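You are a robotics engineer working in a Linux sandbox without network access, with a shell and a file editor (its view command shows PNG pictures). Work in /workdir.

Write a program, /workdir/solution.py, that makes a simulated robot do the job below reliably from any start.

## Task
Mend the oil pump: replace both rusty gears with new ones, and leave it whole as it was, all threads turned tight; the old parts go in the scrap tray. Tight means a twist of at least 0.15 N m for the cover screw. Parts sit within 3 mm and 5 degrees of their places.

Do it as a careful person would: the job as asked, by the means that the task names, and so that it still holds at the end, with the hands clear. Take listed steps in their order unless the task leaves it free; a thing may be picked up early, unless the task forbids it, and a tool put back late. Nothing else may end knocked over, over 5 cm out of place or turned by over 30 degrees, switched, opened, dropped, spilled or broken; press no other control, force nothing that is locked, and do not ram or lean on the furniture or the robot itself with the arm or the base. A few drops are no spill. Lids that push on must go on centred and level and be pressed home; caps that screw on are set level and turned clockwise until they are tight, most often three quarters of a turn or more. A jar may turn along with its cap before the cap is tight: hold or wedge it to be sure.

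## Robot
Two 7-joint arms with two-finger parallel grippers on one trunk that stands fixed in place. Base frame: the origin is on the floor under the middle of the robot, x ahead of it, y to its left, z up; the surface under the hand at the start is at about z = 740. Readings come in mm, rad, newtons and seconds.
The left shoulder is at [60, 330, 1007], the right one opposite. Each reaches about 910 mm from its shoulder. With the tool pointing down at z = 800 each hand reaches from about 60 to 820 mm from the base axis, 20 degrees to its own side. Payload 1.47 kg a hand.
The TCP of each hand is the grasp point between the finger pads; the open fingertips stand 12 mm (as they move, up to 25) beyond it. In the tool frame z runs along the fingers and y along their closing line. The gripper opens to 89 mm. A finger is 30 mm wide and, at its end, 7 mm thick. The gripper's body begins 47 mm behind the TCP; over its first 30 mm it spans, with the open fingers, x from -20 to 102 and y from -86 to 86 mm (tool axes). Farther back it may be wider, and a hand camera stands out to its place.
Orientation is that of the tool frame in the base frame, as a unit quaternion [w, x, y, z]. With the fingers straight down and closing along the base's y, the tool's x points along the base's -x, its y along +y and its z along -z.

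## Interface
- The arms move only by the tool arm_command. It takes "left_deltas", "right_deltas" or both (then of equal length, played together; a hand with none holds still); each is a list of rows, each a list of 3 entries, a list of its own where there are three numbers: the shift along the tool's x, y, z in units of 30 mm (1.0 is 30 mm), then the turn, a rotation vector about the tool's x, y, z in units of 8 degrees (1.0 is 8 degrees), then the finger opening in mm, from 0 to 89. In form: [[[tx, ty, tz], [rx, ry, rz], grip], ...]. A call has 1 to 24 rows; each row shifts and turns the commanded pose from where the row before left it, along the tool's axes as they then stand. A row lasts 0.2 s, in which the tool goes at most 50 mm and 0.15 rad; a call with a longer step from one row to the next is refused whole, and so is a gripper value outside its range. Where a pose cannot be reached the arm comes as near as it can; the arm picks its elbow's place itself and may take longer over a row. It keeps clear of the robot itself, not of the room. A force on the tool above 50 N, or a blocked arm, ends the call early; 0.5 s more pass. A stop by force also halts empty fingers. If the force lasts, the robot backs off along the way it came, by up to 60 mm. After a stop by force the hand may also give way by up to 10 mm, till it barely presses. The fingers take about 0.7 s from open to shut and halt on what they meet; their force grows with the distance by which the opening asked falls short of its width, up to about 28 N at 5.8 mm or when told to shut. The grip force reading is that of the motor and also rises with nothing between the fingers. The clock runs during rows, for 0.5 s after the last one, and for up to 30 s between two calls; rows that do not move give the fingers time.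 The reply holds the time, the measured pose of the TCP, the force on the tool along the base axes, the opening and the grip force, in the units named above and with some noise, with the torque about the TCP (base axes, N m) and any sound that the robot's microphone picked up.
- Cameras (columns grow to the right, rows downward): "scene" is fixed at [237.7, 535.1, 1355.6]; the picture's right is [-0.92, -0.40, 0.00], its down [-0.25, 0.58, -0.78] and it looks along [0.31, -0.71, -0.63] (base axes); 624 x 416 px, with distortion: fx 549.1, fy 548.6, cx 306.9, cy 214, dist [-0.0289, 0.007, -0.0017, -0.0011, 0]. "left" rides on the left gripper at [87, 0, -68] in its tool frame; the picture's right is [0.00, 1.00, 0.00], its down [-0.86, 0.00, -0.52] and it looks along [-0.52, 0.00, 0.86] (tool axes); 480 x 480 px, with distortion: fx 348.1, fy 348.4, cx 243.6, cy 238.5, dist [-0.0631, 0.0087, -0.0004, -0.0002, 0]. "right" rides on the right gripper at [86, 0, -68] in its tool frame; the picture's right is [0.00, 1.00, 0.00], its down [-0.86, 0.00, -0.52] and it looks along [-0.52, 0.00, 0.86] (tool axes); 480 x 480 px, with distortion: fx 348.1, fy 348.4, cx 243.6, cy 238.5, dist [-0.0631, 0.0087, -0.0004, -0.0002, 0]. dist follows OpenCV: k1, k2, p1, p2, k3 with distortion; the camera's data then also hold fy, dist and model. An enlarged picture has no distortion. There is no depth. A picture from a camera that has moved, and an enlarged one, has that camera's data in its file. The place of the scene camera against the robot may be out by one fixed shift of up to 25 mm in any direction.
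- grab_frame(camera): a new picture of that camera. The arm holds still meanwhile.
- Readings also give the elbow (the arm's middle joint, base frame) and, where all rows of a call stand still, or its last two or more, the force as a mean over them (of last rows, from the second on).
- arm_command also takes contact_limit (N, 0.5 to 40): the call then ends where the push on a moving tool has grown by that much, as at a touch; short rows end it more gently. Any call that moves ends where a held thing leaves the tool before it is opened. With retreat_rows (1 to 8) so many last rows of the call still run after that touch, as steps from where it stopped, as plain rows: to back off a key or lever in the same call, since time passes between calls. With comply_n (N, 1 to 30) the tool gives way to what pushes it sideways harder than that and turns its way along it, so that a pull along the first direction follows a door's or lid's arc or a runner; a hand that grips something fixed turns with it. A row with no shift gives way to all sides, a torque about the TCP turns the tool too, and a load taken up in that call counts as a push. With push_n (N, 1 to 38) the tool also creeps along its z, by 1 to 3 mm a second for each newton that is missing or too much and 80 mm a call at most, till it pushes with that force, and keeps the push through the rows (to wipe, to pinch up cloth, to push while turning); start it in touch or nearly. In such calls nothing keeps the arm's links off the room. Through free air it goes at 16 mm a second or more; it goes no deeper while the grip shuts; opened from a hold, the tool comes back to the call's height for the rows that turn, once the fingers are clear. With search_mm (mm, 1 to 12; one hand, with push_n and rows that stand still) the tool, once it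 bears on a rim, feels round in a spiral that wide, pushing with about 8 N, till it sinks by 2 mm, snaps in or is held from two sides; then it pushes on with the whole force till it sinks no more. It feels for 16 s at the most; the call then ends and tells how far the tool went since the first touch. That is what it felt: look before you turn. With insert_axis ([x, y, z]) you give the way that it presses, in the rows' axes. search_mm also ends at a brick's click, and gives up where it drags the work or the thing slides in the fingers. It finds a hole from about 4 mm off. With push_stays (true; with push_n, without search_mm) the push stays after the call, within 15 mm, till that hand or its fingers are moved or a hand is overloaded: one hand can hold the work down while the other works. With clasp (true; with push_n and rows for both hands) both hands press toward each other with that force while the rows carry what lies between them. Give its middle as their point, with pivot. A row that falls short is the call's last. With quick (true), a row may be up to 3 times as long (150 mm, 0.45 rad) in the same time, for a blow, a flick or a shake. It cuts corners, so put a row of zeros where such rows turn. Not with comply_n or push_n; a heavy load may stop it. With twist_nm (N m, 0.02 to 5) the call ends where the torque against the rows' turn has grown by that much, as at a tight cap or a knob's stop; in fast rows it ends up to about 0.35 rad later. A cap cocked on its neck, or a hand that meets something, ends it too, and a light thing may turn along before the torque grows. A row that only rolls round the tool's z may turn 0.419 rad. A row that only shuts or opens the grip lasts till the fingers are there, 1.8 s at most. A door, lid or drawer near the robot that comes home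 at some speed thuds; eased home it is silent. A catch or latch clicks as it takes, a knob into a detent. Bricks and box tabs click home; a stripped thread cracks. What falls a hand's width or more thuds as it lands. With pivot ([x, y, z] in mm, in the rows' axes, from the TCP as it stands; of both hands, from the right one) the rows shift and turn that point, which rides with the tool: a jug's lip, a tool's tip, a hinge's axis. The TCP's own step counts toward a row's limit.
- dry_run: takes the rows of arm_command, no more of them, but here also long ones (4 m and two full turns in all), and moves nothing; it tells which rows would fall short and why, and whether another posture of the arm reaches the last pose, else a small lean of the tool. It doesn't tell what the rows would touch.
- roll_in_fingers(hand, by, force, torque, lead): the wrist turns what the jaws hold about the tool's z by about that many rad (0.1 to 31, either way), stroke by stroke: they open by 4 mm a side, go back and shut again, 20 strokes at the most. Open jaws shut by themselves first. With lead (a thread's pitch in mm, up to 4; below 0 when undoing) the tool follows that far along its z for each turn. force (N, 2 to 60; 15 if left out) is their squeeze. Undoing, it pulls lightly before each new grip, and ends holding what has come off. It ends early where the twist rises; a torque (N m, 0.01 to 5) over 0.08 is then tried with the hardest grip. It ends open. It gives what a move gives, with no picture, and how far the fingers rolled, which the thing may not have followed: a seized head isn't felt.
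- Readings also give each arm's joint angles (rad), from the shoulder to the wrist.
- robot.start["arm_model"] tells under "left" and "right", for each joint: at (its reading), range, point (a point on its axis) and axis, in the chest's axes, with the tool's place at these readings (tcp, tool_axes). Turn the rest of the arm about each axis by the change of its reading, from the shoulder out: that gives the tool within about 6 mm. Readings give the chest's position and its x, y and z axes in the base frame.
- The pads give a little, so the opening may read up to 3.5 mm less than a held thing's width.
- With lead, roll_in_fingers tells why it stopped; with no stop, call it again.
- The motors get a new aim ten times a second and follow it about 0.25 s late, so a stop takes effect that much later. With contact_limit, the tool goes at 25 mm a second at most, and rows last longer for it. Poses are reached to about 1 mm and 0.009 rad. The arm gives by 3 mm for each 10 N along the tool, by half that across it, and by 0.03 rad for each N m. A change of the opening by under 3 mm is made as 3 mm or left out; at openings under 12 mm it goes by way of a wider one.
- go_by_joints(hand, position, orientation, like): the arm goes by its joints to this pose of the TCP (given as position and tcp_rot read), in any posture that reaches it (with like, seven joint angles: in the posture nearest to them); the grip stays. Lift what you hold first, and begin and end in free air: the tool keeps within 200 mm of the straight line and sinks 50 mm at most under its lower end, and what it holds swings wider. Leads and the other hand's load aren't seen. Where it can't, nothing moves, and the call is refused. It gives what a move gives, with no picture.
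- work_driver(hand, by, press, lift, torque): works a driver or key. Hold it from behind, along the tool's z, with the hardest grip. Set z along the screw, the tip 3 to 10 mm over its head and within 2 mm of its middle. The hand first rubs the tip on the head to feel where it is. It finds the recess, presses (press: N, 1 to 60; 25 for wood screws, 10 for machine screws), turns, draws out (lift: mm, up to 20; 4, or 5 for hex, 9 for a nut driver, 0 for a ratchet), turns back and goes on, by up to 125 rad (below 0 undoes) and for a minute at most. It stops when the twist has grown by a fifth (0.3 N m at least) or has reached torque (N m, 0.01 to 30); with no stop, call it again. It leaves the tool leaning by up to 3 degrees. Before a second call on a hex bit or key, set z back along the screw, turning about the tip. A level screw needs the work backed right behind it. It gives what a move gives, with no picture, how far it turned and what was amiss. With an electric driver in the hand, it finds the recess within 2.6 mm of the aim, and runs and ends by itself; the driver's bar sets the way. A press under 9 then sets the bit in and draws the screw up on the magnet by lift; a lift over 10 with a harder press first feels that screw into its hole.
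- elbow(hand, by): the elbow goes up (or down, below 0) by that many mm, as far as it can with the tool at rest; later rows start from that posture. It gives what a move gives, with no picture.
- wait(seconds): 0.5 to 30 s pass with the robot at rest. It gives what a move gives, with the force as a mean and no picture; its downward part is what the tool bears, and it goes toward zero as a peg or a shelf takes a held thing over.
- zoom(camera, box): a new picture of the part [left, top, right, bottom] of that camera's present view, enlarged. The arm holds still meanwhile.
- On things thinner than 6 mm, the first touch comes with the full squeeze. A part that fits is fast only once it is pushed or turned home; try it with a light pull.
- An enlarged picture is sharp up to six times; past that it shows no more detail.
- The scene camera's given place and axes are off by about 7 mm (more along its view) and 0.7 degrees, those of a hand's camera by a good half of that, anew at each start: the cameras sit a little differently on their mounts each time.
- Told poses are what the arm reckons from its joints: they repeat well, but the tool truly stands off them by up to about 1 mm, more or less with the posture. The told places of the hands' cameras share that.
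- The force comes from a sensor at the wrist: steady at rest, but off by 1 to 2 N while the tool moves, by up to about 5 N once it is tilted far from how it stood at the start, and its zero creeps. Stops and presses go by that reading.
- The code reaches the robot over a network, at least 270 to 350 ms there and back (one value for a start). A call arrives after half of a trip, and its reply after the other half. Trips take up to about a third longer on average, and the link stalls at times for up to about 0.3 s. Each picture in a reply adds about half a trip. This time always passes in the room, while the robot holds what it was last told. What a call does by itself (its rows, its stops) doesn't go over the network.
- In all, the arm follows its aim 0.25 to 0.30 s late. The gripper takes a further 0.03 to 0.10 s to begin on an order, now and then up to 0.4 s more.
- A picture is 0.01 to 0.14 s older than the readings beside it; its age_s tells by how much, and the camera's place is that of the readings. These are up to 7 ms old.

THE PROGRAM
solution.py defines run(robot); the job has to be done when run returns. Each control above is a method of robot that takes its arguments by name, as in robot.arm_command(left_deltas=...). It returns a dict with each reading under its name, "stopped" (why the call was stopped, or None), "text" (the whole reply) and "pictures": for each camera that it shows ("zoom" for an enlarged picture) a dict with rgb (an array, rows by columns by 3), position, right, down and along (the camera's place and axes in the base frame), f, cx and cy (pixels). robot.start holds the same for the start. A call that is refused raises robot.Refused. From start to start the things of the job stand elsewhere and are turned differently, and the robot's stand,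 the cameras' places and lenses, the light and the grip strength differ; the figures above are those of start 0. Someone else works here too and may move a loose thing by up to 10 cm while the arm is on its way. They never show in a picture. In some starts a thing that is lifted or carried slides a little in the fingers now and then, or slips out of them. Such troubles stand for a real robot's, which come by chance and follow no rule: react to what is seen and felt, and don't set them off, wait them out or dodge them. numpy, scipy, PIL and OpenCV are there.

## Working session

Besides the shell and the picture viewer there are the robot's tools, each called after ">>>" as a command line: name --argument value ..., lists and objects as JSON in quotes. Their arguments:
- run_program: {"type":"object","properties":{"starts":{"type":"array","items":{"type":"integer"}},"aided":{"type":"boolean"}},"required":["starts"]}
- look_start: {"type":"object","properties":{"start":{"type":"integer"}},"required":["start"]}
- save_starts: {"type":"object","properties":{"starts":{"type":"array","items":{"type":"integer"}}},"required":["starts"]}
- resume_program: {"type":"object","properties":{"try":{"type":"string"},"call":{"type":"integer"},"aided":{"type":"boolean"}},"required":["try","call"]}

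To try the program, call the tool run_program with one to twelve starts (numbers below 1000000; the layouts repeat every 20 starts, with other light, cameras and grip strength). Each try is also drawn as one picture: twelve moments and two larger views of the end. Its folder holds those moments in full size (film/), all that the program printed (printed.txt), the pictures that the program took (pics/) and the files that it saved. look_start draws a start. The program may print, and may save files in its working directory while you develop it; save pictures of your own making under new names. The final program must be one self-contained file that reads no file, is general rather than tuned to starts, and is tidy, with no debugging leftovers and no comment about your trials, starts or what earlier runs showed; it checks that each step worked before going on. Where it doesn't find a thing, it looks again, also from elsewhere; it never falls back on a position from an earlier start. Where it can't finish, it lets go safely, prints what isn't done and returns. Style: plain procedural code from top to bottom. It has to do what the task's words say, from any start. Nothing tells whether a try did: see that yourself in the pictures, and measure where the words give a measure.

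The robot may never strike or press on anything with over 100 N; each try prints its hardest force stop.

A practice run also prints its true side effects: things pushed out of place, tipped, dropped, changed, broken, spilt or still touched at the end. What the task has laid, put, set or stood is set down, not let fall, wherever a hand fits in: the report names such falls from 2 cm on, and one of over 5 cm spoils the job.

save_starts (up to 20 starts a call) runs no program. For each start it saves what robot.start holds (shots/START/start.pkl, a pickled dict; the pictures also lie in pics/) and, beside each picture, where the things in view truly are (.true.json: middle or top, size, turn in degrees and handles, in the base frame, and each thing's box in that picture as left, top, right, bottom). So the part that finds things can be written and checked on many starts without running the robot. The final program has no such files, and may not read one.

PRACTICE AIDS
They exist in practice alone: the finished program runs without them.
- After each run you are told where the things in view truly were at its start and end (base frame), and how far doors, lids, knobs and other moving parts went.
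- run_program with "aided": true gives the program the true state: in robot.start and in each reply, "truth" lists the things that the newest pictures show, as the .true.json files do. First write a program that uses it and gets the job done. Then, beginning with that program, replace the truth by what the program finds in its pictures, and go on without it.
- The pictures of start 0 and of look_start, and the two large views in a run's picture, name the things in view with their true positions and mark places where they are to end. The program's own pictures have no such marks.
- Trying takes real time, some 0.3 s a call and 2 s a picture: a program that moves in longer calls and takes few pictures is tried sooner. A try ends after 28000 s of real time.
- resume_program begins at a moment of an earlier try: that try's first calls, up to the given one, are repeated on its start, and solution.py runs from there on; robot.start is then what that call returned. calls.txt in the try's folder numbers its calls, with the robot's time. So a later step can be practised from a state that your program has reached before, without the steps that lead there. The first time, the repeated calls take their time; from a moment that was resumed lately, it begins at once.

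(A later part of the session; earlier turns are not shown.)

>>> run_program --starts '[154,155,156,157,158,159,160,161,162,163,164,165]' --aided true

```text
start 154: the program ran to its end; ended at 855 s after 303 calls; force stops 0; side effects: none; picture: runs/050_start154/film.png
truly, at the start (base frame, mm): new gear middle [415.0, 70.0, 764.0], turned 180.0 degrees; new gear middle [604.0, -122.0, 764.0], turned 124.0 degrees; wear plate middle [500.0, 80.0, 799.0], turned -90.0 degrees; pump cover middle [500.0, 80.0, 817.0], turned -90.0 degrees; cover screw middle [500.0, 124.0, 806.0], turned -90.0 degrees; cover screw middle [500.0, 36.0, 806.0], turned -90.0 degrees; scrap tray top [415.0, 251.0, 744.0], turned 33.0 degrees; hex key middle [316.0, -71.0, 788.0], turned -103.0 degrees; gear block middle [490.0, -95.0, 755.0], turned -90.0 degrees; key block middle [316.0, -71.0, 760.0], turned -103.0 degrees; scrap tray middle [415.0, 251.0, 755.0], turned 33.0 degrees; copper bearing shell middle [478.0, 490.0, 760.0], turned 180.0 degrees; rod flange nut middle [390.0, 510.0, 746.0], turned -73.0 degrees; silver bearing shell middle [522.0, 490.0, 760.0], turned 180.0 degrees; leaflet middle [819.0, 101.0, 873.0], turned -90.0 degrees; shell board middle [500.0, 525.0, 751.0], turned -180.0 degrees
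truly, at the end (base frame, mm): new gear middle [415.0, 70.0, 764.0], turned 180.0 degrees; new gear middle [604.0, -122.0, 764.0], turned 124.0 degrees; wear plate middle [500.0, 80.0, 799.0], turned -90.0 degrees; pump cover middle [500.0, 80.0, 817.0], turned -90.0 degrees; cover screw middle [500.0, 124.0, 806.0], turned 132.0 degrees; scrap tray top [415.0, 251.0, 744.0], turned 33.0 degrees; rod flange nut middle [390.0, 510.0, 746.0], turned -73.0 degrees; scrap tray middle [415.0, 251.0, 755.0], turned 33.0 degrees; copper bearing shell middle [478.0, 490.0, 760.0], turned 180.0 degrees; rod flange nut middle [390.0, 570.0, 746.0], turned -90.0 degrees; silver bearing shell middle [522.0, 490.0, 760.0], turned 180.0 degrees; shell board middle [500.0, 525.0, 751.0], turned -180.0 degrees; short wrist pin middle [500.0, 565.0, 757.0], turned -90.0 degrees; hex key middle [318.0, -70.0, 788.0], turned -103.0 degrees
Setback: the cover has left the fingers.
Setback: the cover is not to be seen.
The pump is mended.

start 155: the program ran to its end; ended at 1381 s after 422 calls; force stops 0; side effects: none; picture: runs/050_start155/film.png
truly, at the start (base frame, mm): new gear middle [747.0, -223.0, 764.0], turned 90.0 degrees; new gear middle [742.0, -100.0, 758.0], turned 99.0 degrees; wear plate middle [650.0, 30.0, 799.0], turned -90.0 degrees; pump cover middle [650.0, 30.0, 817.0], turned -90.0 degrees; cover screw middle [650.0, 74.0, 806.0], turned -90.0 degrees; cover screw middle [650.0, -14.0, 806.0], turned -90.0 degrees; scrap tray top [698.0, 214.0, 744.0], turned -61.0 degrees; hex key middle [503.0, -83.0, 788.0], turned -93.0 degrees; key block middle [503.0, -83.0, 760.0], turned -93.0 degrees; rod flange nut middle [540.0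, 460.0, 746.0], turned -73.0 degrees; copper bearing shell middle [628.0, 440.0, 760.0], turned 180.0 degrees; scrap tray middle [698.0, 214.0, 755.0], turned -61.0 degrees; silver bearing shell middle [672.0, 440.0, 760.0], turned 180.0 degrees; rod flange nut middle [540.0, 520.0, 746.0], turned -90.0 degrees; gear block middle [660.0, -125.0, 755.0], turned -84.0 degrees; shell board middle [650.0, 475.0, 751.0], turned -180.0 degrees
truly, at the end (base frame, mm): new gear middle [747.0, -223.0, 764.0], turned 90.0 degrees; new gear middle [742.0, -100.0, 758.0], turned 99.0 degrees; wear plate middle [650.0, 30.0, 799.0], turned -90.0 degrees; pump cover middle [520.0, 68.0, 757.0], turned -92.0 degrees; cover screw middle [521.0, 112.0, 758.0], turned -122.0 degrees; cover screw middle [517.0, 24.0, 759.0], turned 112.0 degrees; rusty gear middle [650.0, 45.0, 787.0], turned -90.0 degrees; rusty gear middle [650.0, 15.0, 788.0], turned -72.0 degrees; scrap tray top [698.0, 214.0, 744.0], turned -61.0 degrees; hex key middle [503.0, -82.0, 788.0], turned -92.0 degrees; key block middle [503.0, -82.0, 760.0], turned -93.0 degrees; gear block middle [660.0, -125.0, 755.0], turned -84.0 degrees; scrap tray middle [698.0, 214.0, 755.0], turned -61.0 degrees; leaflet middle [910.0, 13.0, 873.0], turned -85.0 degrees; copper bearing shell middle [628.0, 440.0, 760.0], turned 180.0 degrees; rod flange nut middle [540.0, 460.0, 746.0], turned -73.0 degrees
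Setback: the cover has left the fingers.
Setback: the cover is not to be seen.
Setback: the cover is not to be seen.
Setback: the cover is not to be seen.
Setback: the cover is not to be seen.
Setback: the cover is not to be seen.
Setback: the cover is not to be seen.
Setback: the cover is not to be seen.
Setback: the cover is not to be seen.
HALT

start 156: the program ran to its end; ended at 949 s after 415 calls; force stops 0; side effects: none; picture: runs/050_start156/film.png
truly, at the start (base frame, mm): new gear middle [419.0, -161.0, 764.0], turned 3.0 degrees; new gear middle [655.0, -297.0, 764.0], turned 159.0 degrees; wear plate middle [500.0, -70.0, 799.0], turned -90.0 degrees; pump cover middle [500.0, -70.0, 817.0], turned -90.0 degrees; cover screw middle [500.0, -26.0, 806.0], turned -90.0 degrees; cover screw middle [500.0, -114.0, 806.0], turned -90.0 degrees; scrap tray top [491.0, 88.0, 744.0], turned -117.0 degrees; hex key middle [310.0, -149.0, 788.0], turned -76.0 degrees; key block middle [310.0, -149.0, 760.0], turned -76.0 degrees; gear block middle [561.0, -258.0, 755.0], turned -64.0 degrees; scrap tray middle [491.0, 88.0, 755.0], turned -117.0 degrees; copper bearing shell middle [478.0, 340.0, 760.0], turned 180.0 degrees; rod flange nut middle [390.0, 360.0, 746.0], turned -73.0 degrees; silver bearing shell middle [522.0, 340.0, 760.0], turned 180.0 degrees; shell board middle [500.0, 375.0, 751.0], turned -180.0 degrees
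truly, at the end (base frame, mm): new gear middle [419.0, -161.0, 764.0], turned 3.0 degrees; new gear middle [655.0, -297.0, 764.0], turned 159.0 degrees; wear plate middle [500.0, -70.0, 799.0], turned -90.0 degrees; pump cover middle [500.0, -69.0, 817.0], turned -90.0 degrees; cover screw middle [500.0, -26.0, 806.0], turned 30.0 degrees; cover screw middle [500.0, -114.0, 806.0], turned 45.0 degrees; scrap tray top [491.0, 88.0, 744.0], turned -117.0 degrees; hex key middle [312.0, -151.0, 788.0], turned -76.0 degrees; copper bearing shell middle [478.0, 340.0, 760.0], turned 180.0 degrees; shell board middle [500.0, 375.0, 751.0], turned -180.0 degrees; key block middle [312.0, -151.0, 760.0], turned -77.0 degrees; silver bearing shell middle [522.0, 340.0, 760.0], turned 180.0 degrees
Setback: the key does not go in.
Setback: the cover has left the fingers.
Setback: the cover has left the fingers.
The pump is mended.

start 157: the program ran to its end; ended at 845 s after 330 calls; force stops 0; side effects: none; picture: runs/050_start157/film.png
truly, at the start (base frame, mm): new gear middle [496.0, -327.0, 764.0], turned -110.0 degrees; new gear middle [419.0, -121.0, 764.0], turned -47.0 degrees; wear plate middle [500.0, -70.0, 799.0], turned -90.0 degrees; pump cover middle [500.0, -70.0, 817.0], turned -90.0 degrees; cover screw middle [500.0, -26.0, 806.0], turned -90.0 degrees; cover screw middle [500.0, -114.0, 806.0], turned -90.0 degrees; scrap tray top [443.0, 136.0, 744.0], turned -118.0 degrees; hex key middle [317.0, -305.0, 788.0], turned -91.0 degrees; scrap tray middle [443.0, 136.0, 755.0], turned -118.0 degrees; gear block middle [490.0, -245.0, 755.0], turned -90.0 degrees; key block middle [317.0, -305.0, 760.0], turned -91.0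 degrees; copper bearing shell middle [478.0, 340.0, 760.0], turned 180.0 degrees; silver bearing shell middle [522.0, 340.0, 760.0], turned 180.0 degrees; rod flange nut middle [390.0, 360.0, 746.0], turned -73.0 degrees; shell board middle [500.0, 375.0, 751.0], turned -180.0 degrees; leaflet middle [750.0, -116.0, 873.0], turned -79.0 degrees
truly, at the end (base frame, mm): new gear middle [496.0, -327.0, 764.0], turned -110.0 degrees; new gear middle [419.0, -121.0, 764.0], turned -47.0 degrees; wear plate middle [500.0, -70.0, 799.0], turned -90.0 degrees; pump cover middle [500.0, -69.0, 817.0], turned -90.0 degrees; cover screw middle [500.0, -26.0, 806.0], turned -31.0 degrees; cover screw middle [500.0, -114.0, 806.0], turned 66.0 degrees; scrap tray top [443.0, 136.0, 744.0], turned -118.0 degrees; hex key middle [317.0, -305.0, 788.0], turned -91.0 degrees; key block middle [317.0, -305.0, 760.0], turned -91.0 degrees; rod flange nut middle [390.0, 360.0, 746.0], turned -73.0 degrees; copper bearing shell middle [478.0, 340.0, 760.0], turned 180.0 degrees; shell board middle [500.0, 375.0, 751.0], turned -180.0 degrees; silver bearing shell middle [522.0, 340.0, 760.0], turned 180.0 degrees; gear block middle [490.0, -245.0, 755.0], turned -90.0 degrees
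Setback: the cover has left the fingers.
The pump is mended.

start 158: the program ran to its end; ended at 1121 s after 369 calls; force stops 0; side effects: none; picture: runs/050_start158/film.png
truly, at the start (base frame, mm): new gear middle [511.0, -178.0, 761.0], turned 10.0 degrees; new gear middle [471.0, -348.0, 758.0], turned 152.0 degrees; wear plate middle [550.0, -70.0, 799.0], turned -90.0 degrees; pump cover middle [550.0, -70.0, 817.0], turned -90.0 degrees; cover screw middle [550.0, -26.0, 806.0], turned -90.0 degrees; cover screw middle [550.0, -114.0, 806.0], turned -90.0 degrees; scrap tray top [486.0, 70.0, 744.0], turned -75.0 degrees; hex key middle [367.0, -283.0, 788.0], turned -79.0 degrees; key block middle [367.0, -283.0, 760.0], turned -79.0 degrees; gear block middle [534.0, -264.0, 755.0], turned -117.0 degrees; scrap tray middle [486.0, 70.0, 755.0], turned -75.0 degrees; leaflet middle [796.0, -109.0, 873.0], turned -97.0 degrees
truly, at the end (base frame, mm): new gear middle [511.0, -178.0, 761.0], turned 10.0 degrees; new gear middle [471.0, -348.0, 758.0], turned 152.0 degrees; wear plate middle [550.0, -70.0, 799.0], turned -90.0 degrees; pump cover middle [424.0, -82.0, 757.0], turned -86.0 degrees; cover screw middle [420.0, -37.0, 759.0], turned 97.0 degrees; cover screw middle [425.0, -126.0, 759.0], turned -111.0 degrees; rusty gear middle [550.0, -55.0, 787.0], turned -90.0 degrees; rusty gear middle [550.0, -85.0, 788.0], turned -72.0 degrees; scrap tray top [486.0, 70.0, 744.0], turned -75.0 degrees; hex key middle [369.0, -285.0, 788.0], turned -78.0 degrees; scrap tray middle [486.0, 70.0, 755.0], turned -75.0 degrees; key block middle [368.0, -285.0, 760.0], turned -79.0 degrees; gear block middle [534.0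, -264.0, 755.0], turned -117.0 degrees; rod flange nut middle [440.0, 420.0, 746.0], turned -90.0 degrees; rod flange nut middle [440.0, 360.0, 746.0], turned -73.0 degrees; leaflet middle [796.0, -109.0, 873.0], turned -97.0 degrees
Setback: the cover has left the fingers.
Setback: the cover is no longer where it was.
Setback: the cover is not to be seen.
Setback: the cover is not to be seen.
Setback: the cover is not to be seen.
Setback: the cover is not to be seen.
Setback: the cover is not to be seen.
Setback: the cover is no longer where it was.
Setback: the cover is not to be seen.
HALT

start 159: the program ran to its end; ended at 1369 s after 606 calls; force stops 0; side effects: none; picture: runs/050_start159/film.png
truly, at the start (base frame, mm): new gear middle [682.0, -100.0, 764.0], turned -131.0 degrees; new gear middle [501.0, -11.0, 764.0], turned -162.0 degrees; wear plate middle [600.0, -20.0, 799.0], turned -90.0 degrees; pump cover middle [600.0, -20.0, 817.0], turned -90.0 degrees; cover screw middle [600.0, 24.0, 806.0], turned -90.0 degrees; cover screw middle [600.0, -64.0, 806.0], turned -90.0 degrees; scrap tray top [620.0, 202.0, 744.0], turned -102.0 degrees; hex key middle [458.0, -203.0, 788.0], turned -82.0 degrees; scrap tray middle [620.0, 202.0, 755.0], turned -102.0 degrees; rod flange nut middle [490.0, 410.0, 746.0], turned -73.0 degrees; copper bearing shell middle [578.0, 390.0, 760.0], turned 180.0 degrees; key block middle [458.0, -203.0, 760.0], turned -82.0 degrees; silver bearing shell middle [622.0, 390.0, 760.0], turned 180.0 degrees; rod flange nut middle [490.0, 470.0, 746.0], turned -90.0 degrees; shell board middle [600.0, 425.0, 751.0], turned -180.0 degrees; short wrist pin middle [600.0, 465.0, 757.0],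 turned -90.0 degrees
truly, at the end (base frame, mm): new gear middle [682.0, -100.0, 764.0], turned -131.0 degrees; new gear middle [501.0, -11.0, 764.0], turned -162.0 degrees; wear plate middle [600.0, -20.0, 799.0], turned -90.0 degrees; pump cover middle [601.0, -20.0, 817.0], turned -90.0 degrees; cover screw middle [600.0, 24.0, 806.0], turned 78.0 degrees; cover screw middle [600.0, -64.0, 806.0], turned -159.0 degrees; scrap tray top [620.0, 202.0, 744.0], turned -102.0 degrees; hex key middle [457.0, -201.0, 788.0], turned -82.0 degrees; rod flange nut middle [490.0, 410.0, 746.0], turned -73.0 degrees; rod flange nut middle [490.0, 470.0, 746.0], turned -90.0 degrees; key block middle [457.0, -201.0, 760.0], turned -82.0 degrees; copper bearing shell middle [578.0, 390.0, 760.0], turned 180.0 degrees
Setback: the cover has left the fingers.
Setback: the key does not go in.
Setback: the key does not go in.
Setback: the key does not go in.
Setback: the key does not go in.
Setback: the key does not go in.
The pump is mended.

start 160: the program ran to its end; ended at 763 s after 278 calls; force stops 0; side effects: none; picture: runs/050_start160/film.png
truly, at the start (base frame, mm): new gear middle [491.0, 53.0, 757.0], turned 1.0 degrees; new gear middle [620.0, -143.0, 757.0], turned -28.0 degrees; wear plate middle [500.0, -70.0, 799.0], turned -90.0 degrees; pump cover middle [500.0, -70.0, 817.0], turned -90.0 degrees; cover screw middle [500.0, -26.0, 806.0], turned -90.0 degrees; cover screw middle [500.0, -114.0, 806.0], turned -90.0 degrees; scrap tray top [500.0, 144.0, 744.0], turned -95.0 degrees; hex key middle [363.0, -157.0, 788.0], turned -116.0 degrees; scrap tray middle [500.0, 144.0, 755.0], turned -95.0 degrees; copper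 bearing shell middle [478.0, 340.0, 760.0], turned 180.0 degrees; key block middle [363.0, -156.0, 760.0], turned -116.0 degrees; silver bearing shell middle [522.0, 340.0, 760.0], turned 180.0 degrees; gear block middle [490.0, -245.0, 755.0], turned -90.0 degrees; rod flange nut middle [390.0, 360.0, 746.0], turned -73.0 degrees; shell board middle [500.0, 375.0, 751.0], turned -180.0 degrees; short wrist pin middle [500.0, 415.0, 757.0], turned -90.0 degrees
truly, at the end (base frame, mm): new gear middle [491.0, 53.0, 757.0], turned 1.0 degrees; new gear middle [620.0, -143.0, 757.0], turned -28.0 degrees; wear plate middle [500.0, -71.0, 799.0], turned -90.0 degrees; pump cover middle [500.0, -71.0, 817.0], turned -90.0 degrees; cover screw middle [500.0, -26.0, 806.0], turned 180.0 degrees; cover screw middle [500.0, -114.0, 806.0], turned -112.0 degrees; scrap tray top [500.0, 144.0, 744.0], turned -95.0 degrees; rod flange nut middle [390.0, 420.0, 746.0], turned -90.0 degrees; rod flange nut middle [390.0, 360.0, 746.0], turned -73.0 degrees; hex key middle [363.0, -156.0, 788.0], turned -116.0 degrees; copper bearing shell middle [478.0, 340.0, 760.0], turned 180.0 degrees; short wrist pin middle [500.0, 415.0, 757.0], turned -90.0 degrees; shell board middle [500.0, 375.0, 751.0], turned -180.0 degrees; silver bearing shell middle [522.0, 340.0, 760.0], turned 180.0 degrees; new piston middle [500.0, 550.0, 779.0], turned -180.0 degrees; key block middle [363.0, -156.0, 760.0], turned -116.0 degrees
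Setback: the cover has left the fingers.
The pump is mended.

start 161: the program ran to its end; ended at 1040 s after 424 calls; force stops 0; side effects: none; picture: runs/050_start161/film.png
truly, at the start (base frame, mm): new gear middle [516.0, 70.0, 764.0], turned -173.0 degrees; new gear middle [698.0, -70.0, 764.0], turned 180.0 degrees; wear plate middle [600.0, 80.0, 799.0], turned -90.0 degrees; pump cover middle [600.0, 80.0, 817.0], turned -90.0 degrees; cover screw middle [600.0, 124.0, 806.0], turned -90.0 degrees; cover screw middle [600.0, 36.0, 806.0], turned -90.0 degrees; scrap tray top [589.0, 287.0, 744.0], turned -75.0 degrees; hex key middle [452.0, -98.0, 788.0], turned -96.0 degrees; key block middle [452.0, -98.0, 760.0], turned -96.0 degrees; gear block middle [590.0, -95.0, 755.0], turned -90.0 degrees; scrap tray middle [589.0, 287.0, 755.0], turned -75.0 degrees
truly, at the end (base frame, mm): new gear middle [520.0, 80.0, 761.0], turned -165.0 degrees; new gear middle [698.0, -70.0, 764.0], turned 180.0 degrees; wear plate middle [600.0, 80.0, 799.0], turned -90.0 degrees; pump cover middle [600.0, 79.0, 817.0], turned -91.0 degrees; cover screw middle [600.0, 124.0, 806.0], turned -34.0 degrees; cover screw middle [600.0, 36.0, 806.0], turned 68.0 degrees; scrap tray top [589.0, 287.0, 744.0], turned -75.0 degrees; rod flange nut middle [490.0, 510.0, 746.0], turned -73.0 degrees; rod flange nut middle [490.0, 570.0, 746.0], turned -90.0 degrees; hex key middle [450.0, -95.0, 788.0], turned -96.0 degrees; copper bearing shell middle [578.0, 490.0, 760.0], turned 180.0 degrees
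Setback: the cover has left the fingers.
The pump is mended.

start 162: the program ran to its end; ended at 932 s after 363 calls; force stops 0; side effects: none; picture: runs/050_start162/film.png
truly, at the start (base frame, mm): new gear middle [746.0, -279.0, 764.0], turned 138.0 degrees; new gear middle [562.0, -150.0, 757.0], turned 10.0 degrees; wear plate middle [650.0, -20.0, 799.0], turned -90.0 degrees; pump cover middle [650.0, -20.0, 817.0], turned -90.0 degrees; cover screw middle [650.0, 24.0, 806.0], turned -90.0 degrees; cover screw middle [650.0, -64.0, 806.0], turned -90.0 degrees; scrap tray top [587.0, 148.0, 744.0], turned -46.0 degrees; hex key middle [533.0, -267.0, 788.0], turned -119.0 degrees; gear block middle [536.0, -65.0, 755.0], turned -82.0 degrees; scrap tray middle [587.0, 148.0, 755.0], turned -46.0 degrees; key block middle [533.0, -267.0, 760.0], turned -119.0 degrees
truly, at the end (base frame, mm): new gear middle [746.0, -279.0, 764.0], turned 138.0 degrees; new gear middle [562.0, -150.0, 757.0], turned 10.0 degrees; wear plate middle [650.0, -20.0, 799.0], turned -90.0 degrees; pump cover middle [650.0, -19.0, 817.0], turned -90.0 degrees; cover screw middle [650.0, 24.0, 806.0], turned 74.0 degrees; cover screw middle [650.0, -64.0, 806.0], turned -25.0 degrees; scrap tray top [587.0, 148.0, 744.0], turned -46.0 degrees; hex key middle [531.0, -267.0, 788.0], turned -119.0 degrees; rod flange nut middle [540.0, 410.0, 746.0], turned -73.0 degrees; rod flange nut middle [540.0, 470.0, 746.0], turned -90.0 degrees; key block middle [531.0, -267.0, 760.0], turned -119.0 degrees
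Setback: the cover has left the fingers.
The pump is mended.

start 163: the program ran to its end; ended at 856 s after 339 calls; force stops 0; side effects: none; picture: runs/050_start163/film.png
truly, at the start (base frame, mm): new gear middle [651.0, -213.0, 764.0], turned 143.0 degrees; new gear middle [506.0, -11.0, 764.0], turned 34.0 degrees; wear plate middle [600.0, 30.0, 799.0], turned -90.0 degrees; pump cover middle [600.0, 30.0, 817.0], turned -90.0 degrees; cover screw middle [600.0, 74.0, 806.0], turned -90.0 degrees; cover screw middle [600.0, -14.0, 806.0], turned -90.0 degrees; scrap tray top [527.0, 223.0, 744.0], turned -75.0 degrees; hex key middle [439.0, -176.0, 788.0], turned -86.0 degrees; key block middle [439.0, -176.0, 760.0], turned -86.0 degrees; scrap tray middle [527.0, 223.0, 755.0], turned -75.0 degrees; gear block middle [674.0, -121.0, 755.0], turned -74.0 degrees
truly, at the end (base frame, mm): new gear middle [651.0, -213.0, 764.0], turned 143.0 degrees; new gear middle [506.0, -11.0, 764.0], turned 34.0 degrees; wear plate middle [600.0, 30.0, 799.0], turned -90.0 degrees; pump cover middle [600.0, 30.0, 817.0], turned -90.0 degrees; cover screw middle [600.0, 74.0, 806.0], turned -123.0 degrees; cover screw middle [600.0, -14.0, 806.0], turned -116.0 degrees; scrap tray top [527.0, 223.0, 744.0], turned -75.0 degrees; hex key middle [438.0, -176.0, 788.0], turned -85.0 degrees; rod flange nut middle [490.0, 460.0, 746.0], turned -73.0 degrees; rod flange nut middle [490.0, 520.0, 746.0], turned -90.0 degrees; key block middle [438.0, -176.0, 760.0], turned -86.0 degrees; copper bearing shell middle [578.0, 440.0, 760.0], turned 180.0 degrees; scrap tray middle [527.0, 223.0, 755.0], turned -75.0 degrees
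Setback: the cover has left the fingers.
Setback: could not take the cover: it did not come up.
The pump is mended.

start 164: the program ran to its end; ended at 1019 s after 465 calls; force stops 0; side effects: none; picture: runs/050_start164/film.png
truly, at the start (base frame, mm): new gear middle [453.0, 45.0, 764.0], turned -66.0 degrees; new gear middle [526.0, -76.0, 757.0], turned -91.0 degrees; wear plate middle [550.0, 80.0, 799.0], turned -90.0 degrees; pump cover middle [550.0, 80.0, 817.0], turned -90.0 degrees; cover screw middle [550.0, 124.0, 806.0], turned -90.0 degrees; cover screw middle [550.0, 36.0, 806.0], turned -90.0 degrees; scrap tray top [467.0, 259.0, 744.0], turned -119.0 degrees; hex key middle [409.0, -63.0, 788.0], turned -102.0 degrees; key block middle [409.0, -63.0, 760.0], turned -102.0 degrees; gear block middle [609.0, -91.0, 755.0], turned -89.0 degrees; scrap tray middle [467.0, 259.0, 755.0], turned -119.0 degrees; rod flange nut middle [440.0, 510.0, 746.0], turned -73.0 degrees; copper bearing shell middle [528.0, 490.0, 760.0], turned 180.0 degrees
truly, at the end (base frame, mm): new gear middle [453.0, 45.0, 764.0], turned -66.0 degrees; new gear middle [526.0, -76.0, 757.0], turned -91.0 degrees; wear plate middle [550.0, 80.0, 799.0], turned -90.0 degrees; pump cover middle [550.0, 79.0, 817.0], turned -89.0 degrees; cover screw middle [537.0, 110.0, 823.0], turned 138.0 degrees; cover screw middle [550.0, 125.0, 814.0], turned -92.0 degrees; scrap tray top [467.0, 259.0, 744.0], turned -119.0 degrees; gear block middle [609.0, -91.0, 755.0], turned -89.0 degrees; hex key middle [409.0, -63.0, 788.0], turned -102.0 degrees; key block middle [409.0, -63.0, 760.0], turned -102.0 degrees; leaflet middle [859.0,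 20.0, 873.0], turned -93.0 degrees; scrap tray middle [467.0, 259.0, 755.0], turned -119.0 degrees
Setback: the cover has left the fingers.
Setback: the screw is not to be seen.
Setback: the screw is not to be seen.
Setback: the screw is not to be seen.
Setback: the screw is not to be seen.
Setback: the screw is not to be seen.
Setback: the screw is not to be seen.
Setback: the screw is not to be seen.
Setback: the screw is not to be seen.
Setback: the screw is not to be seen.
HALT

start 165: the program ran to its end; ended at 857 s after 306 calls; force stops 0; side effects: none; picture: runs/050_start165/film.png
truly, at the start (base frame, mm): new gear middle [649.0, -112.0, 758.0], turned 168.0 degrees; new gear middle [542.0, -20.0, 758.0], turned 27.0 degrees; wear plate middle [650.0, -20.0, 799.0], turned -90.0 degrees; pump cover middle [650.0, -20.0, 817.0], turned -90.0 degrees; cover screw middle [650.0, 24.0, 806.0], turned -90.0 degrees; cover screw middle [650.0, -64.0, 806.0], turned -90.0 degrees; scrap tray top [584.0, 143.0, 744.0], turned -125.0 degrees; hex key middle [565.0, -202.0, 788.0], turned -103.0 degrees; key block middle [565.0, -202.0, 760.0], turned -103.0 degrees; gear block middle [684.0, -200.0, 755.0], turned -71.0 degrees; scrap tray middle [584.0, 143.0, 755.0], turned -125.0 degrees; rod flange nut middle [540.0, 410.0, 746.0], turned -73.0 degrees; copper bearing shell middle [628.0, 390.0, 760.0], turned 180.0 degrees; leaflet middle [916.0, -93.0, 873.0], turned -74.0 degrees; silver bearing shell middle [672.0, 390.0, 760.0], turned 180.0 degrees
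truly, at the end (base frame, mm): new gear middle [649.0, -112.0, 758.0], turned 168.0 degrees; new gear middle [542.0, -20.0, 758.0], turned 27.0 degrees; wear plate middle [650.0, -20.0, 799.0], turned -90.0 degrees; pump cover middle [650.0, -20.0, 817.0], turned -91.0 degrees; cover screw middle [650.0, 24.0, 806.0], turned -36.0 degrees; cover screw middle [650.0, -64.0, 806.0], turned 67.0 degrees; scrap tray top [584.0, 143.0, 744.0], turned -125.0 degrees; rod flange nut middle [540.0, 410.0, 746.0], turned -73.0 degrees; rod flange nut middle [540.0, 470.0, 746.0], turned -90.0 degrees; hex key middle [565.0, -202.0, 788.0], turned -103.0 degrees
Setback: the cover has left the fingers.
Setback: the cover is not to be seen.
The pump is mended.
```

```bash
cd /workdir && for s in 154 155 156 157 158 159 160 161 162 163 164 165; do echo "=========== $s"; grep -v "truth" runs/050_start$s/log.txt | awk '/INJECT/{f=1} f' | grep -E "INJECT|Setback|note_place|screw_stands|put_screw|take screw|take cover|drag|press_home screw|== step 2[1-4]|match_tumbled|match_resting (cover|screw)" | cut -c1-190 | head -24; done
```

```text
=========== 154
 374.3 #147    INJECT cover row 2 of 12 d 0
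Setback: the cover has left the fingers.
 399.0 #160    match_resting cover COVER pic [30, 31] share 0.16 [475.5, 200.8, 739.9] yaw -141.2 tilt 0.0 n   0.3s
 399.0 #160    match_tumbled cover COVER pic [30, 31] share 0.36 [501.5, 100.3, 813.4] yaw -89.9 tilt 10.0 n   113.2s
 449.0 #172    match_resting cover COVER pic [34, 35] share 0.15 [473.4, 198.7, 740.9] yaw -142.3 tilt 0.0 n   0.8s
 449.0 #172    match_tumbled cover COVER pic [34, 35] share 0.24 [476.7, 195.0, 760.4] yaw -144.9 tilt 61.4 n   126.7s
Setback: the cover is not to be seen.
 499.0 #184    match_resting cover COVER pic [38, 39] share 0.18 [474.1, 48.9, 739.5] yaw 112.8 tilt 0.0 n   0.6s
 499.0 #184    match_tumbled cover COVER pic [38, 39] share 0.77 [503.1, 88.9, 810.8] yaw -92.9 tilt 0.7 n   131.4s
 499.0 #184    note_place cover [503.1, 88.9, 810.8] yaw -92.9 tilt 0.7 fitted False
 539.8 #190    take cover by left opening 70 w 54.0 lean 1 hold [-0.8  0.  26.9]
 550.4 #196 == step 21 fit_lid ('cover',) real 1284
 560.5 #202    take cover by left opening 70 w 54.0 lean 0 hold [-0.1 -0.  26.7]
 574.9 #211 == step 22 return_screw (-1,) real 1326
 578.8 #215    screw_stands -1 True[('cover screw', [500.0, 124.0, 814.0], 153.0, 0), ('cover screw', [500.0, 35.0, 814.0], 150.0, 0)]
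 578.8 #215 == step 23 return_screw (1,) real 1333
 583.0 #219    screw_stands 1 True[('cover screw', [500.0, 124.0, 814.0], 153.0, 0), ('cover screw', [500.0, 35.0, 814.0], 150.0, 0)]
 583.0 #219 == step 24 take_key () real 1339
=========== 155
 392.8 #156    INJECT cover row 3 of 11 d 36
Setback: the cover has left the fingers.
 416.7 #169    match_resting cover COVER pic [32, 33] share 0.18 [656.1, 209.5, 742.3] yaw 121.5 tilt 0.0 n   0.4s
 416.7 #169    match_tumbled cover COVER pic [32, 33] share 0.30 [638.7, 182.2, 775.2] yaw 122.3 tilt 44.3 n   125.6s
 466.8 #181    match_resting cover COVER pic [36, 37] share 0.21 [509.9, 69.6, 738.8] yaw -93.8 tilt 0.0 n   1.1s
 466.8 #181    match_tumbled cover COVER pic [36, 37] share 0.49 [520.4, 68.8, 753.3] yaw -91.8 tilt 35.9 n   122.5s
Setback: the cover is not to be seen.
 516.1 #193    match_resting cover COVER pic [40, 41] share 0.06 [658.3, 33.5, 740.0] yaw -91.9 tilt 0.0 n   0.9s
 516.1 #193    match_tumbled cover COVER pic [40, 41] share 0.38 [655.1, 29.2, 790.9] yaw -92.5 tilt 33.6 n   124.1s
Setback: the cover is not to be seen.
 577.4 #211    match_resting cover COVER pic [46, 47] share 0.19 [651.8, 271.1, 737.2] yaw -152.8 tilt 0.0 n   0.3s
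 577.4 #211    match_tumbled cover COVER pic [46, 47] share 0.23 [674.9, 241.8, 758.7] yaw 39.9 tilt 41.6 n   57.2s
 627.6 #223    match_resting cover COVER pic [50, 51] share 0.23 [510.1, 69.1, 739.7] yaw -93.8 tilt 0.0 n   0.2s
 627.6 #223    match_tumbled cover COVER pic [50, 51] share 0.52 [520.5, 68.7, 753.7] yaw -91.6 tilt 36.3 n   46.1s
 627.6 #223    note_place cover [520.5, 68.7, 753.7] yaw -91.6 tilt 36.3 fitted False
 683.1 #238    match_resting cover COVER pic [54, 55] share 0.22 [510.5, 70.5, 738.3] yaw -93.5 tilt 0.0 n   0.2s
 683.1 #238    match_tumbled cover COVER pic [54, 55] share 0.52 [520.4, 68.9, 755.4] yaw -91.5 tilt 38.4 n   38.7s
 683.1 #238    note_place cover [520.4, 68.9, 755.4] yaw -91.5 tilt 38.4 fitted False
 683.1 #238    drag_clear cover
 738.5 #253    match_resting cover COVER pic [58, 59] share 0.23 [510.5, 70.6, 737.3] yaw -92.9 tilt 0.0 n   0.2s
 738.5 #253    match_tumbled cover COVER pic [58, 59] share 0.41 [520.1, 69.9, 744.4] yaw -90.8 tilt 19.7 n   38.2s
Setback: the cover is not to be seen.
 787.9 #265    match_resting cover COVER pic [62, 63] share 0.01 [657.6, 35.1, 740.0] yaw -94.0 tilt 0.0 n   0.3s
 787.9 #265    match_tumbled cover COVER pic [62, 63] share 0.42 [652.3, 36.2, 778.4] yaw -85.8 tilt 28.4 n   48.5s
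=========== 156
 533.3 #242    INJECT cover row 11 of 12 d 229
Setback: the cover has left the fingers.
 557.7 #255    match_resting cover COVER pic [46, 47] share 0.75 [408.4, -282.4, 738.8] yaw 124.4 tilt 0.0 n   1.2s
 557.7 #255    note_place cover [408.4, -282.4, 740.0] yaw -55.6 tilt 0.0 fitted False
 569.2 #261    take cover by right opening 70 w 54.0 lean 0 hold [-0.1 -0.  26.1]
 578.7 #267 == step 21 fit_lid ('cover',) real 1059
Setback: the cover has left the fingers.
 606.7 #285    match_resting cover COVER pic [53, 54] share 0.73 [407.2, -280.8, 739.6] yaw 118.1 tilt 0.0 n   0.9s
 606.7 #285    note_place cover [407.2, -280.8, 740.0] yaw -61.9 tilt 0.0 fitted False
 617.8 #291    take cover by right opening 70 w 54.0 lean 0 hold [ 0.3 -0.  25.7]
 631.8 #300 == step 22 return_screw (-1,) real 1126
 639.2 #304    screw_stands -1 True[('cover screw', [500.0, -25.0, 814.0], 52.0, 0), ('cover screw', [500.0, -114.0, 814.0], 65.0, 0)]
 639.2 #304 == step 23 return_screw (1,) real 1135
 643.1 #308    screw_stands 1 True[('cover screw', [500.0, -25.0, 814.0], 52.0, 0), ('cover screw', [500.0, -114.0, 814.0], 65.0, 0)]
 643.1 #308 == step 24 take_key () real 1141
=========== 157
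 391.7 #161    INJECT cover row 4 of 9 d 111
Setback: the cover has left the fingers.
 415.6 #174    match_resting cover COVER pic [34, 35] share 0.39 [424.2, -18.2, 743.3] yaw -95.6 tilt 0.0 n   1.0s
 415.6 #174    match_tumbled cover COVER pic [34, 35] share 0.71 [427.0, -18.6, 746.6] yaw 85.2 tilt 13.8 n   153.1s
 415.6 #174    note_place cover [427.0, -18.6, 746.6] yaw -94.8 tilt 13.8 fitted False
 459.7 #182    take cover by right opening 70 w 54.0 lean 14 hold [-0.4 -0.  26.9]
 473.3 #191 == step 22 return_screw (-1,) real 1035
 480.8 #195    screw_stands -1 True[('cover screw', [500.0, -25.0, 814.0], -13.0, 0), ('cover screw', [500.0, -114.0, 814.0], 86.0, 0)]
 480.8 #195 == step 23 return_screw (1,) real 1043
 484.8 #199    screw_stands 1 True[('cover screw', [500.0, -25.0, 814.0], -13.0, 0), ('cover screw', [500.0, -114.0, 814.0], 86.0, 0)]
 484.8 #199 == step 24 take_key () real 1048
=========== 158
 464.5 #197    INJECT cover row 6 of 9 d 34
Setback: the cover has left the fingers.
 489.4 #210    match_resting cover COVER pic [40, 41] share 0.13 [481.2, -94.7, 740.5] yaw 90.7 tilt 0.0 n   0.9s
 489.4 #210    match_tumbled cover COVER pic [40, 41] share 0.51 [549.4, -71.3, 787.1] yaw -89.7 tilt 1.7 n   156.5s
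 489.4 #210    note_place cover [549.4, -71.3, 787.1] yaw -89.7 tilt 1.7 fitted False
Setback: the cover is no longer where it was.
 543.3 #225    match_resting cover COVER pic [45, 46] share 0.17 [521.2, -41.2, 736.3] yaw 89.1 tilt 0.0 n   0.7s
 543.3 #225    match_tumbled cover COVER pic [45, 46] share 0.41 [551.3, -72.8, 781.1] yaw -90.9 tilt 10.4 n   127.6s
 593.5 #237    match_resting cover COVER pic [49, 50] share 0.21 [418.7, -82.8, 741.7] yaw 90.8 tilt 0.0 n   0.2s
 593.5 #237    match_tumbled cover COVER pic [49, 50] share 0.47 [424.3, -83.0, 755.9] yaw -85.1 tilt 38.8 n   44.9s
Setback: the cover is not to be seen.
 643.0 #249    match_resting cover COVER pic [53, 54] share 0.21 [522.2, -41.8, 742.3] yaw 90.1 tilt 0.0 n   0.3s
 643.0 #249    match_tumbled cover COVER pic [53, 54] share 0.42 [549.3, -70.5, 791.9] yaw -90.1 tilt 2.9 n   57.0s
 692.9 #261    match_resting cover COVER pic [57, 58] share 0.20 [418.9, -83.8, 741.7] yaw 90.1 tilt 0.0 n   0.2s
 692.9 #261    match_tumbled cover COVER pic [57, 58] share 0.48 [424.7, -83.1, 756.2] yaw -85.2 tilt 38.8 n   38.5s
Setback: the cover is not to be seen.
 742.6 #273    match_resting cover COVER pic [61, 62] share 0.10 [474.4, 119.4, 739.5] yaw -166.9 tilt 0.0 n   0.3s
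 742.6 #273    match_tumbled cover COVER pic [61, 62] share 0.20 [459.8, 99.3, 755.8] yaw 15.5 tilt 14.2 n   50.0s
 792.2 #285    match_resting cover COVER pic [65, 66] share 0.14 [554.8, -237.3, 735.0] yaw 159.4 tilt 0.0 n   0.2s
 792.2 #285    match_tumbled cover COVER pic [65, 66] share 0.19 [556.3, -225.5, 751.7] yaw -31.6 tilt 31.9 n   36.7s
Setback: the cover is not to be seen.
 842.1 #297    match_resting cover COVER pic [69, 70] share 0.20 [521.2, -41.2, 738.1] yaw 89.6 tilt 0.0 n   0.3s
 842.1 #297    match_tumbled cover COVER pic [69, 70] share 0.43 [551.9, -73.1, 780.3] yaw -91.5 tilt 12.3 n   49.7s
 892.4 #309    match_resting cover COVER pic [73, 74] share 0.16 [416.6, -85.0, 735.6] yaw 92.9 tilt 0.0 n   0.2s
=========== 159
 405.9 #164    INJECT cover row 6 of 10 d 154
Setback: the cover has left the fingers.
 431.7 #177    match_resting cover COVER pic [34, 35] share 0.80 [469.1, 96.1, 739.5] yaw 125.5 tilt 0.0 n   0.9s
 431.7 #177    note_place cover [469.1, 96.1, 740.0] yaw -54.5 tilt 0.0 fitted False
 444.0 #183    take cover by right opening 70 w 54.1 lean 0 hold [-0.2 -0.  25.8]
 454.5 #189 == step 21 fit_lid ('cover',) real 919
 465.9 #195    take cover by right opening 70 w 54.1 lean 0 hold [-0.3 -0.  26.3]
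 480.8 #204 == step 22 return_screw (-1,) real 962
 488.5 #208    screw_stands -1 True[('cover screw', [600.0, 25.0, 814.0], 99.0, 0), ('cover screw', [600.0, -64.0, 814.0], -142.0, 0)]
 488.5 #208 == step 23 return_screw (1,) real 972
 492.7 #212    screw_stands 1 True[('cover screw', [600.0, 25.0, 814.0], 99.0, 0), ('cover screw', [600.0, -64.0, 814.0], -142.0, 0)]
 492.7 #212 == step 24 take_key () real 980
Setback: the key does not go in.
Setback: the key does not go in.
Setback: the key does not go in.
Setback: the key does not go in.
Setback: the key does not go in.
=========== 160
 418.0 #172    INJECT cover row 8 of 9 d 1
Setback: the cover has left the fingers.
 442.5 #185    match_resting cover COVER pic [34, 35] share 0.15 [511.3, -78.1, 740.2] yaw 90.6 tilt 0.0 n   0.6s
 442.5 #185    match_tumbled cover COVER pic [34, 35] share 0.83 [499.5, -70.0, 801.3] yaw 89.1 tilt 0.8 n   153.0s
 442.5 #185    note_place cover [499.5, -70.0, 801.3] yaw -90.9 tilt 0.8 fitted True
 442.5 #185 == step 22 return_screw (-1,) real 997
 479.4 #189    screw_stands -1 True[('cover screw', [500.0, -26.0, 814.0], -161.0, 0), ('cover screw', [500.0, -115.0, 814.0], -91.0, 0)]
 479.4 #189 == step 23 return_screw (1,) real 1026
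 483.5 #193    screw_stands 1 True[('cover screw', [500.0, -26.0, 814.0], -161.0, 0), ('cover screw', [500.0, -115.0, 814.0], -91.0, 0)]
 483.5 #193 == step 24 take_key () real 1031
=========== 161
 401.5 #160    INJECT cover row 4 of 11 d 66
Setback: the cover has left the fingers.
 426.0 #173    match_resting cover COVER pic [34, 35] share 0.42 [533.1, 154.7, 738.9] yaw 88.7 tilt 0.0 n   1.0s
 426.0 #173    match_tumbled cover COVER pic [34, 35] share 0.82 [537.0, 153.9, 748.8] yaw -91.2 tilt 19.6 n   157.0s
 426.0 #173    note_place cover [537.0, 153.9, 748.8] yaw -91.2 tilt 19.6 fitted False
 475.2 #185    match_tumbled gear GEAR pic [38, 39] share 0.36 [536.2, 220.7, 785.5] yaw -146.2 tilt 85.4 n   29.9s
 501.9 #191    note_place new gear 2 [520.0, 79.7, 761.2] yaw 166.9 tilt 44.1 fitted False
 532.9 #207    match_resting cover COVER pic [44, 45] share 0.78 [514.4, 164.1, 739.4] yaw 88.8 tilt 0.0 n   0.7s
 532.9 #207    note_place cover [514.4, 164.1, 740.0] yaw -91.2 tilt 0.0 fitted False
 532.9 #207    drag_clear cover
 544.9 #213    take cover by left opening 64 w 54.0 lean 0 hold [23.7  0.  26. ]
 555.7 #219 == step 21 fit_lid ('cover',) real 1132
 566.9 #225    take cover by left opening 70 w 54.0 lean 0 hold [ 0.3  0.  26.1]
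 581.1 #234 == step 22 return_screw (-1,) real 1167
 585.6 #238    screw_stands -1 False[('cover screw', [528.0, 236.0, 745.0], -155.0, 84), ('cover screw', [600.0, 35.0, 814.0], 90.0, 0)]
 604.7 #250    match_resting screw SCREW pic [55, 56] share 0.72 [527.2, 235.3, 745.7] yaw -150.1 tilt 85.0 n   0.5s
 604.7 #250    note_place screw [527.2, 235.3, 745.6] yaw -150.1 tilt 85.0 fitted False
 633.5 #266    match_resting screw SCREW pic [59, 60] share 0.75 [519.1, 236.3, 745.6] yaw -167.9 tilt 85.0 n   0.2s
 633.5 #266    note_place screw [519.1, 236.3, 745.6] yaw -167.9 tilt 85.0 fitted False
 633.5 #266    drag_clear screw
 644.1 #272    take screw by left opening 15 w 6.4 lean 0 hold [-6.8  0.  21.9]
 644.1 #272    put_screw_in -1 False
 664.8 #284    match_resting screw SCREW pic [63, 64] share 0.75 [479.4, 192.0, 744.9] yaw 179.1 tilt 85.0 n   0.2s
 664.8 #284    note_place screw [479.4, 192.0, 745.6] yaw 179.1 tilt 85.0 fitted False
=========== 162
 487.0 #211    INJECT cover row 4 of 10 d 128
Setback: the cover has left the fingers.
 510.2 #224    match_resting cover COVER pic [42, 43] share 0.36 [680.6, -129.3, 738.0] yaw -115.2 tilt 0.0 n   0.9s
 510.2 #224    match_tumbled cover COVER pic [42, 43] share 0.47 [654.5, -20.1, 780.4] yaw -90.0 tilt 16.5 n   123.2s
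 559.6 #236    match_resting cover COVER pic [46, 47] share 0.46 [697.5, -145.1, 743.7] yaw -112.4 tilt 0.0 n   1.0s
 559.6 #236    match_tumbled cover COVER pic [46, 47] share 0.74 [696.0, -141.3, 746.3] yaw 67.2 tilt 9.2 n   88.1s
 559.6 #236    note_place cover [696.0, -141.3, 746.3] yaw -112.8 tilt 9.2 fitted False
 600.4 #242    take cover by right opening 70 w 54.0 lean 9 hold [ 0.5  0.  26.5]
 614.0 #251 == step 22 return_screw (-1,) real 1262
 621.7 #255    screw_stands -1 True[('cover screw', [650.0, 25.0, 814.0], 94.0, 0), ('cover screw', [650.0, -64.0, 814.0], -8.0, 0)]
 621.7 #255 == step 23 return_screw (1,) real 1274
 625.9 #259    screw_stands 1 True[('cover screw', [650.0, 25.0, 814.0], 94.0, 0), ('cover screw', [650.0, -64.0, 814.0], -8.0, 0)]
 625.9 #259 == step 24 take_key () real 1279
=========== 163
 381.1 #155    INJECT cover row 1 of 12 d 1
Setback: the cover has left the fingers.
 404.8 #168    match_resting cover COVER pic [30, 31] share 0.19 [566.2, 46.2, 738.8] yaw -92.2 tilt 0.0 n   0.5s
 404.8 #168    match_tumbled cover COVER pic [30, 31] share 0.87 [599.1, 30.2, 802.3] yaw -90.2 tilt 1.2 n   127.3s
 404.8 #168    note_place cover [599.1, 30.2, 802.3] yaw -90.2 tilt 1.2 fitted True
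Setback: could not take the cover: it did not come up.
 539.1 #223    take cover by left opening 70 w 53.9 lean 1 hold [-0.2  0.  26.2]
 550.2 #229 == step 21 fit_lid ('cover',) real 1108
 560.0 #235    take cover by left opening 70 w 53.9 lean 0 hold [-0.1  0.  25.9]
 574.2 #244 == step 22 return_screw (-1,) real 1143
 578.4 #248    screw_stands -1 True[('cover screw', [600.0, 75.0, 814.0], -101.0, 0), ('cover screw', [600.0, -14.0, 814.0], -96.0, 0)]
 578.4 #248 == step 23 return_screw (1,) real 1150
 583.1 #252    screw_stands 1 True[('cover screw', [600.0, 75.0, 814.0], -101.0, 0), ('cover screw', [600.0, -14.0, 814.0], -96.0, 0)]
 583.1 #252 == step 24 take_key () real 1155
=========== 164
 416.1 #182    INJECT cover row 4 of 11 d 170
Setback: the cover has left the fingers.
 439.6 #195    match_resting cover COVER pic [38, 39] share 0.76 [622.9, 218.2, 739.5] yaw 107.1 tilt 0.0 n   1.1s
 439.6 #195    note_place cover [622.9, 218.2, 740.0] yaw -72.9 tilt 0.0 fitted False
 451.1 #201    take cover by left opening 70 w 54.0 lean 0 hold [ 0.3 -0.  25.7]
 465.0 #210 == step 22 return_screw (-1,) real 942
 469.3 #214    screw_stands -1 False[('cover screw', [550.0, 115.0, 829.0], 69.0, 36), ('cover screw', [643.0, 150.0, 745.0], 153.0, 84)]
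 488.5 #226    match_resting screw SCREW pic [47, 48] share 0.84 [642.9, 150.5, 745.1] yaw -48.5 tilt 85.0 n   0.4s
 488.5 #226    note_place screw [642.9, 150.5, 745.6] yaw -48.5 tilt 85.0 fitted False
 501.6 #232    take screw by left opening 22 w 12.7 lean 0 hold [ 4.6 -0.  21.8]
 501.6 #232    put_screw_in -1 False
 521.9 #245    match_resting screw SCREW pic [51, 52] share 0.70 [640.8, 262.4, 745.5] yaw -0.5 tilt 85.0 n   1.1s
 521.9 #245    note_place screw [640.8, 262.4, 745.6] yaw -0.5 tilt 85.0 fitted False
 533.8 #251    take screw by left opening 26 w 12.7 lean 40 hold [ 0.3 -0.  31.9]
 573.2 #275    press_home screw calls 20 off [-1.  -0.8 -7.9] tip [-1.  -0.8 -7.9] lean 44.2 F [0.7 1.  0. ]
 574.5 #276    put_screw_in -1 True
 585.2 #281    screw_stands -1 True[('cover screw', [537.0, 110.0, 823.0], 138.0, 84), ('cover screw', [550.0, 125.0, 814.0], -92.0, 0)]
 585.2 #281 == step 23 return_screw (1,) real 1135
 589.3 #285    screw_stands 1 False[('cover screw', [537.0, 110.0, 823.0], 138.0, 84), ('cover screw', [550.0, 125.0, 814.0], -92.0, 0)]
 608.3 #297    match_resting screw SCREW pic [62, 63] share 0.38 [529.7, 454.7, 742.1] yaw -107.3 tilt 85.0 n   0.5s
 608.3 #297    match_tumbled screw SCREW pic [62, 63] share 0.45 [527.3, 450.8, 755.7] yaw -13.6 tilt 98.3 n   14.4s
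Setback: the screw is not to be seen.
 634.0 #309    match_resting screw SCREW pic [66, 67] share 0.06 [599.0, 134.9, 745.5] yaw 176.2 tilt 85.0 n   0.4s
 634.0 #309    match_resting screw SCREW pic [66, 67] share 0.13 [562.7, 158.5, 745.6] yaw -79.2 tilt 85.0 n   0.5s
=========== 165
 369.7 #148    INJECT cover row 2 of 10 d 1
Setback: the cover has left the fingers.
 394.0 #161    match_resting cover COVER pic [30, 31] share 0.23 [617.9, 9.3, 737.5] yaw -97.0 tilt 0.0 n   0.7s
 394.0 #161    match_tumbled cover COVER pic [30, 31] share 0.35 [600.3, 94.9, 764.1] yaw 72.1 tilt 68.4 n   155.5s
 443.3 #173    match_resting cover COVER pic [34, 35] share 0.13 [547.0, 63.4, 739.7] yaw 134.0 tilt 0.0 n   1.0s
 443.3 #173    match_tumbled cover COVER pic [34, 35] share 0.27 [572.9, 109.1, 792.8] yaw 94.2 tilt 61.7 n   98.6s
Setback: the cover is not to be seen.
 492.0 #185    match_resting cover COVER pic [38, 39] share 0.05 [649.5, -19.7, 739.9] yaw 90.9 tilt 0.0 n   1.0s
 492.0 #185    match_tumbled cover COVER pic [38, 39] share 0.87 [643.9, -20.1, 810.1] yaw -94.3 tilt 19.3 n   114.6s
 492.0 #185    note_place cover [643.9, -20.1, 810.1] yaw -94.3 tilt 19.3 fitted False
 533.4 #191    take cover by right opening 70 w 54.1 lean 19 hold [ 0.3  0.  26.4]
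 544.5 #197 == step 21 fit_lid ('cover',) real 1270
 554.4 #203    take cover by right opening 70 w 54.1 lean 0 hold [-0.3 -0.  25.7]
 568.4 #212 == step 22 return_screw (-1,) real 1313
 575.9 #216    screw_stands -1 True[('cover screw', [650.0, 25.0, 814.0], -17.0, 0), ('cover screw', [650.0, -64.0, 814.0], 89.0, 0)]
 575.9 #216 == step 23 return_screw (1,) real 1323
 579.9 #220    screw_stands 1 True[('cover screw', [650.0, 25.0, 814.0], -17.0, 0), ('cover screw', [650.0, -64.0, 814.0], 89.0, 0)]
 579.9 #220 == step 24 take_key () real 1329
```

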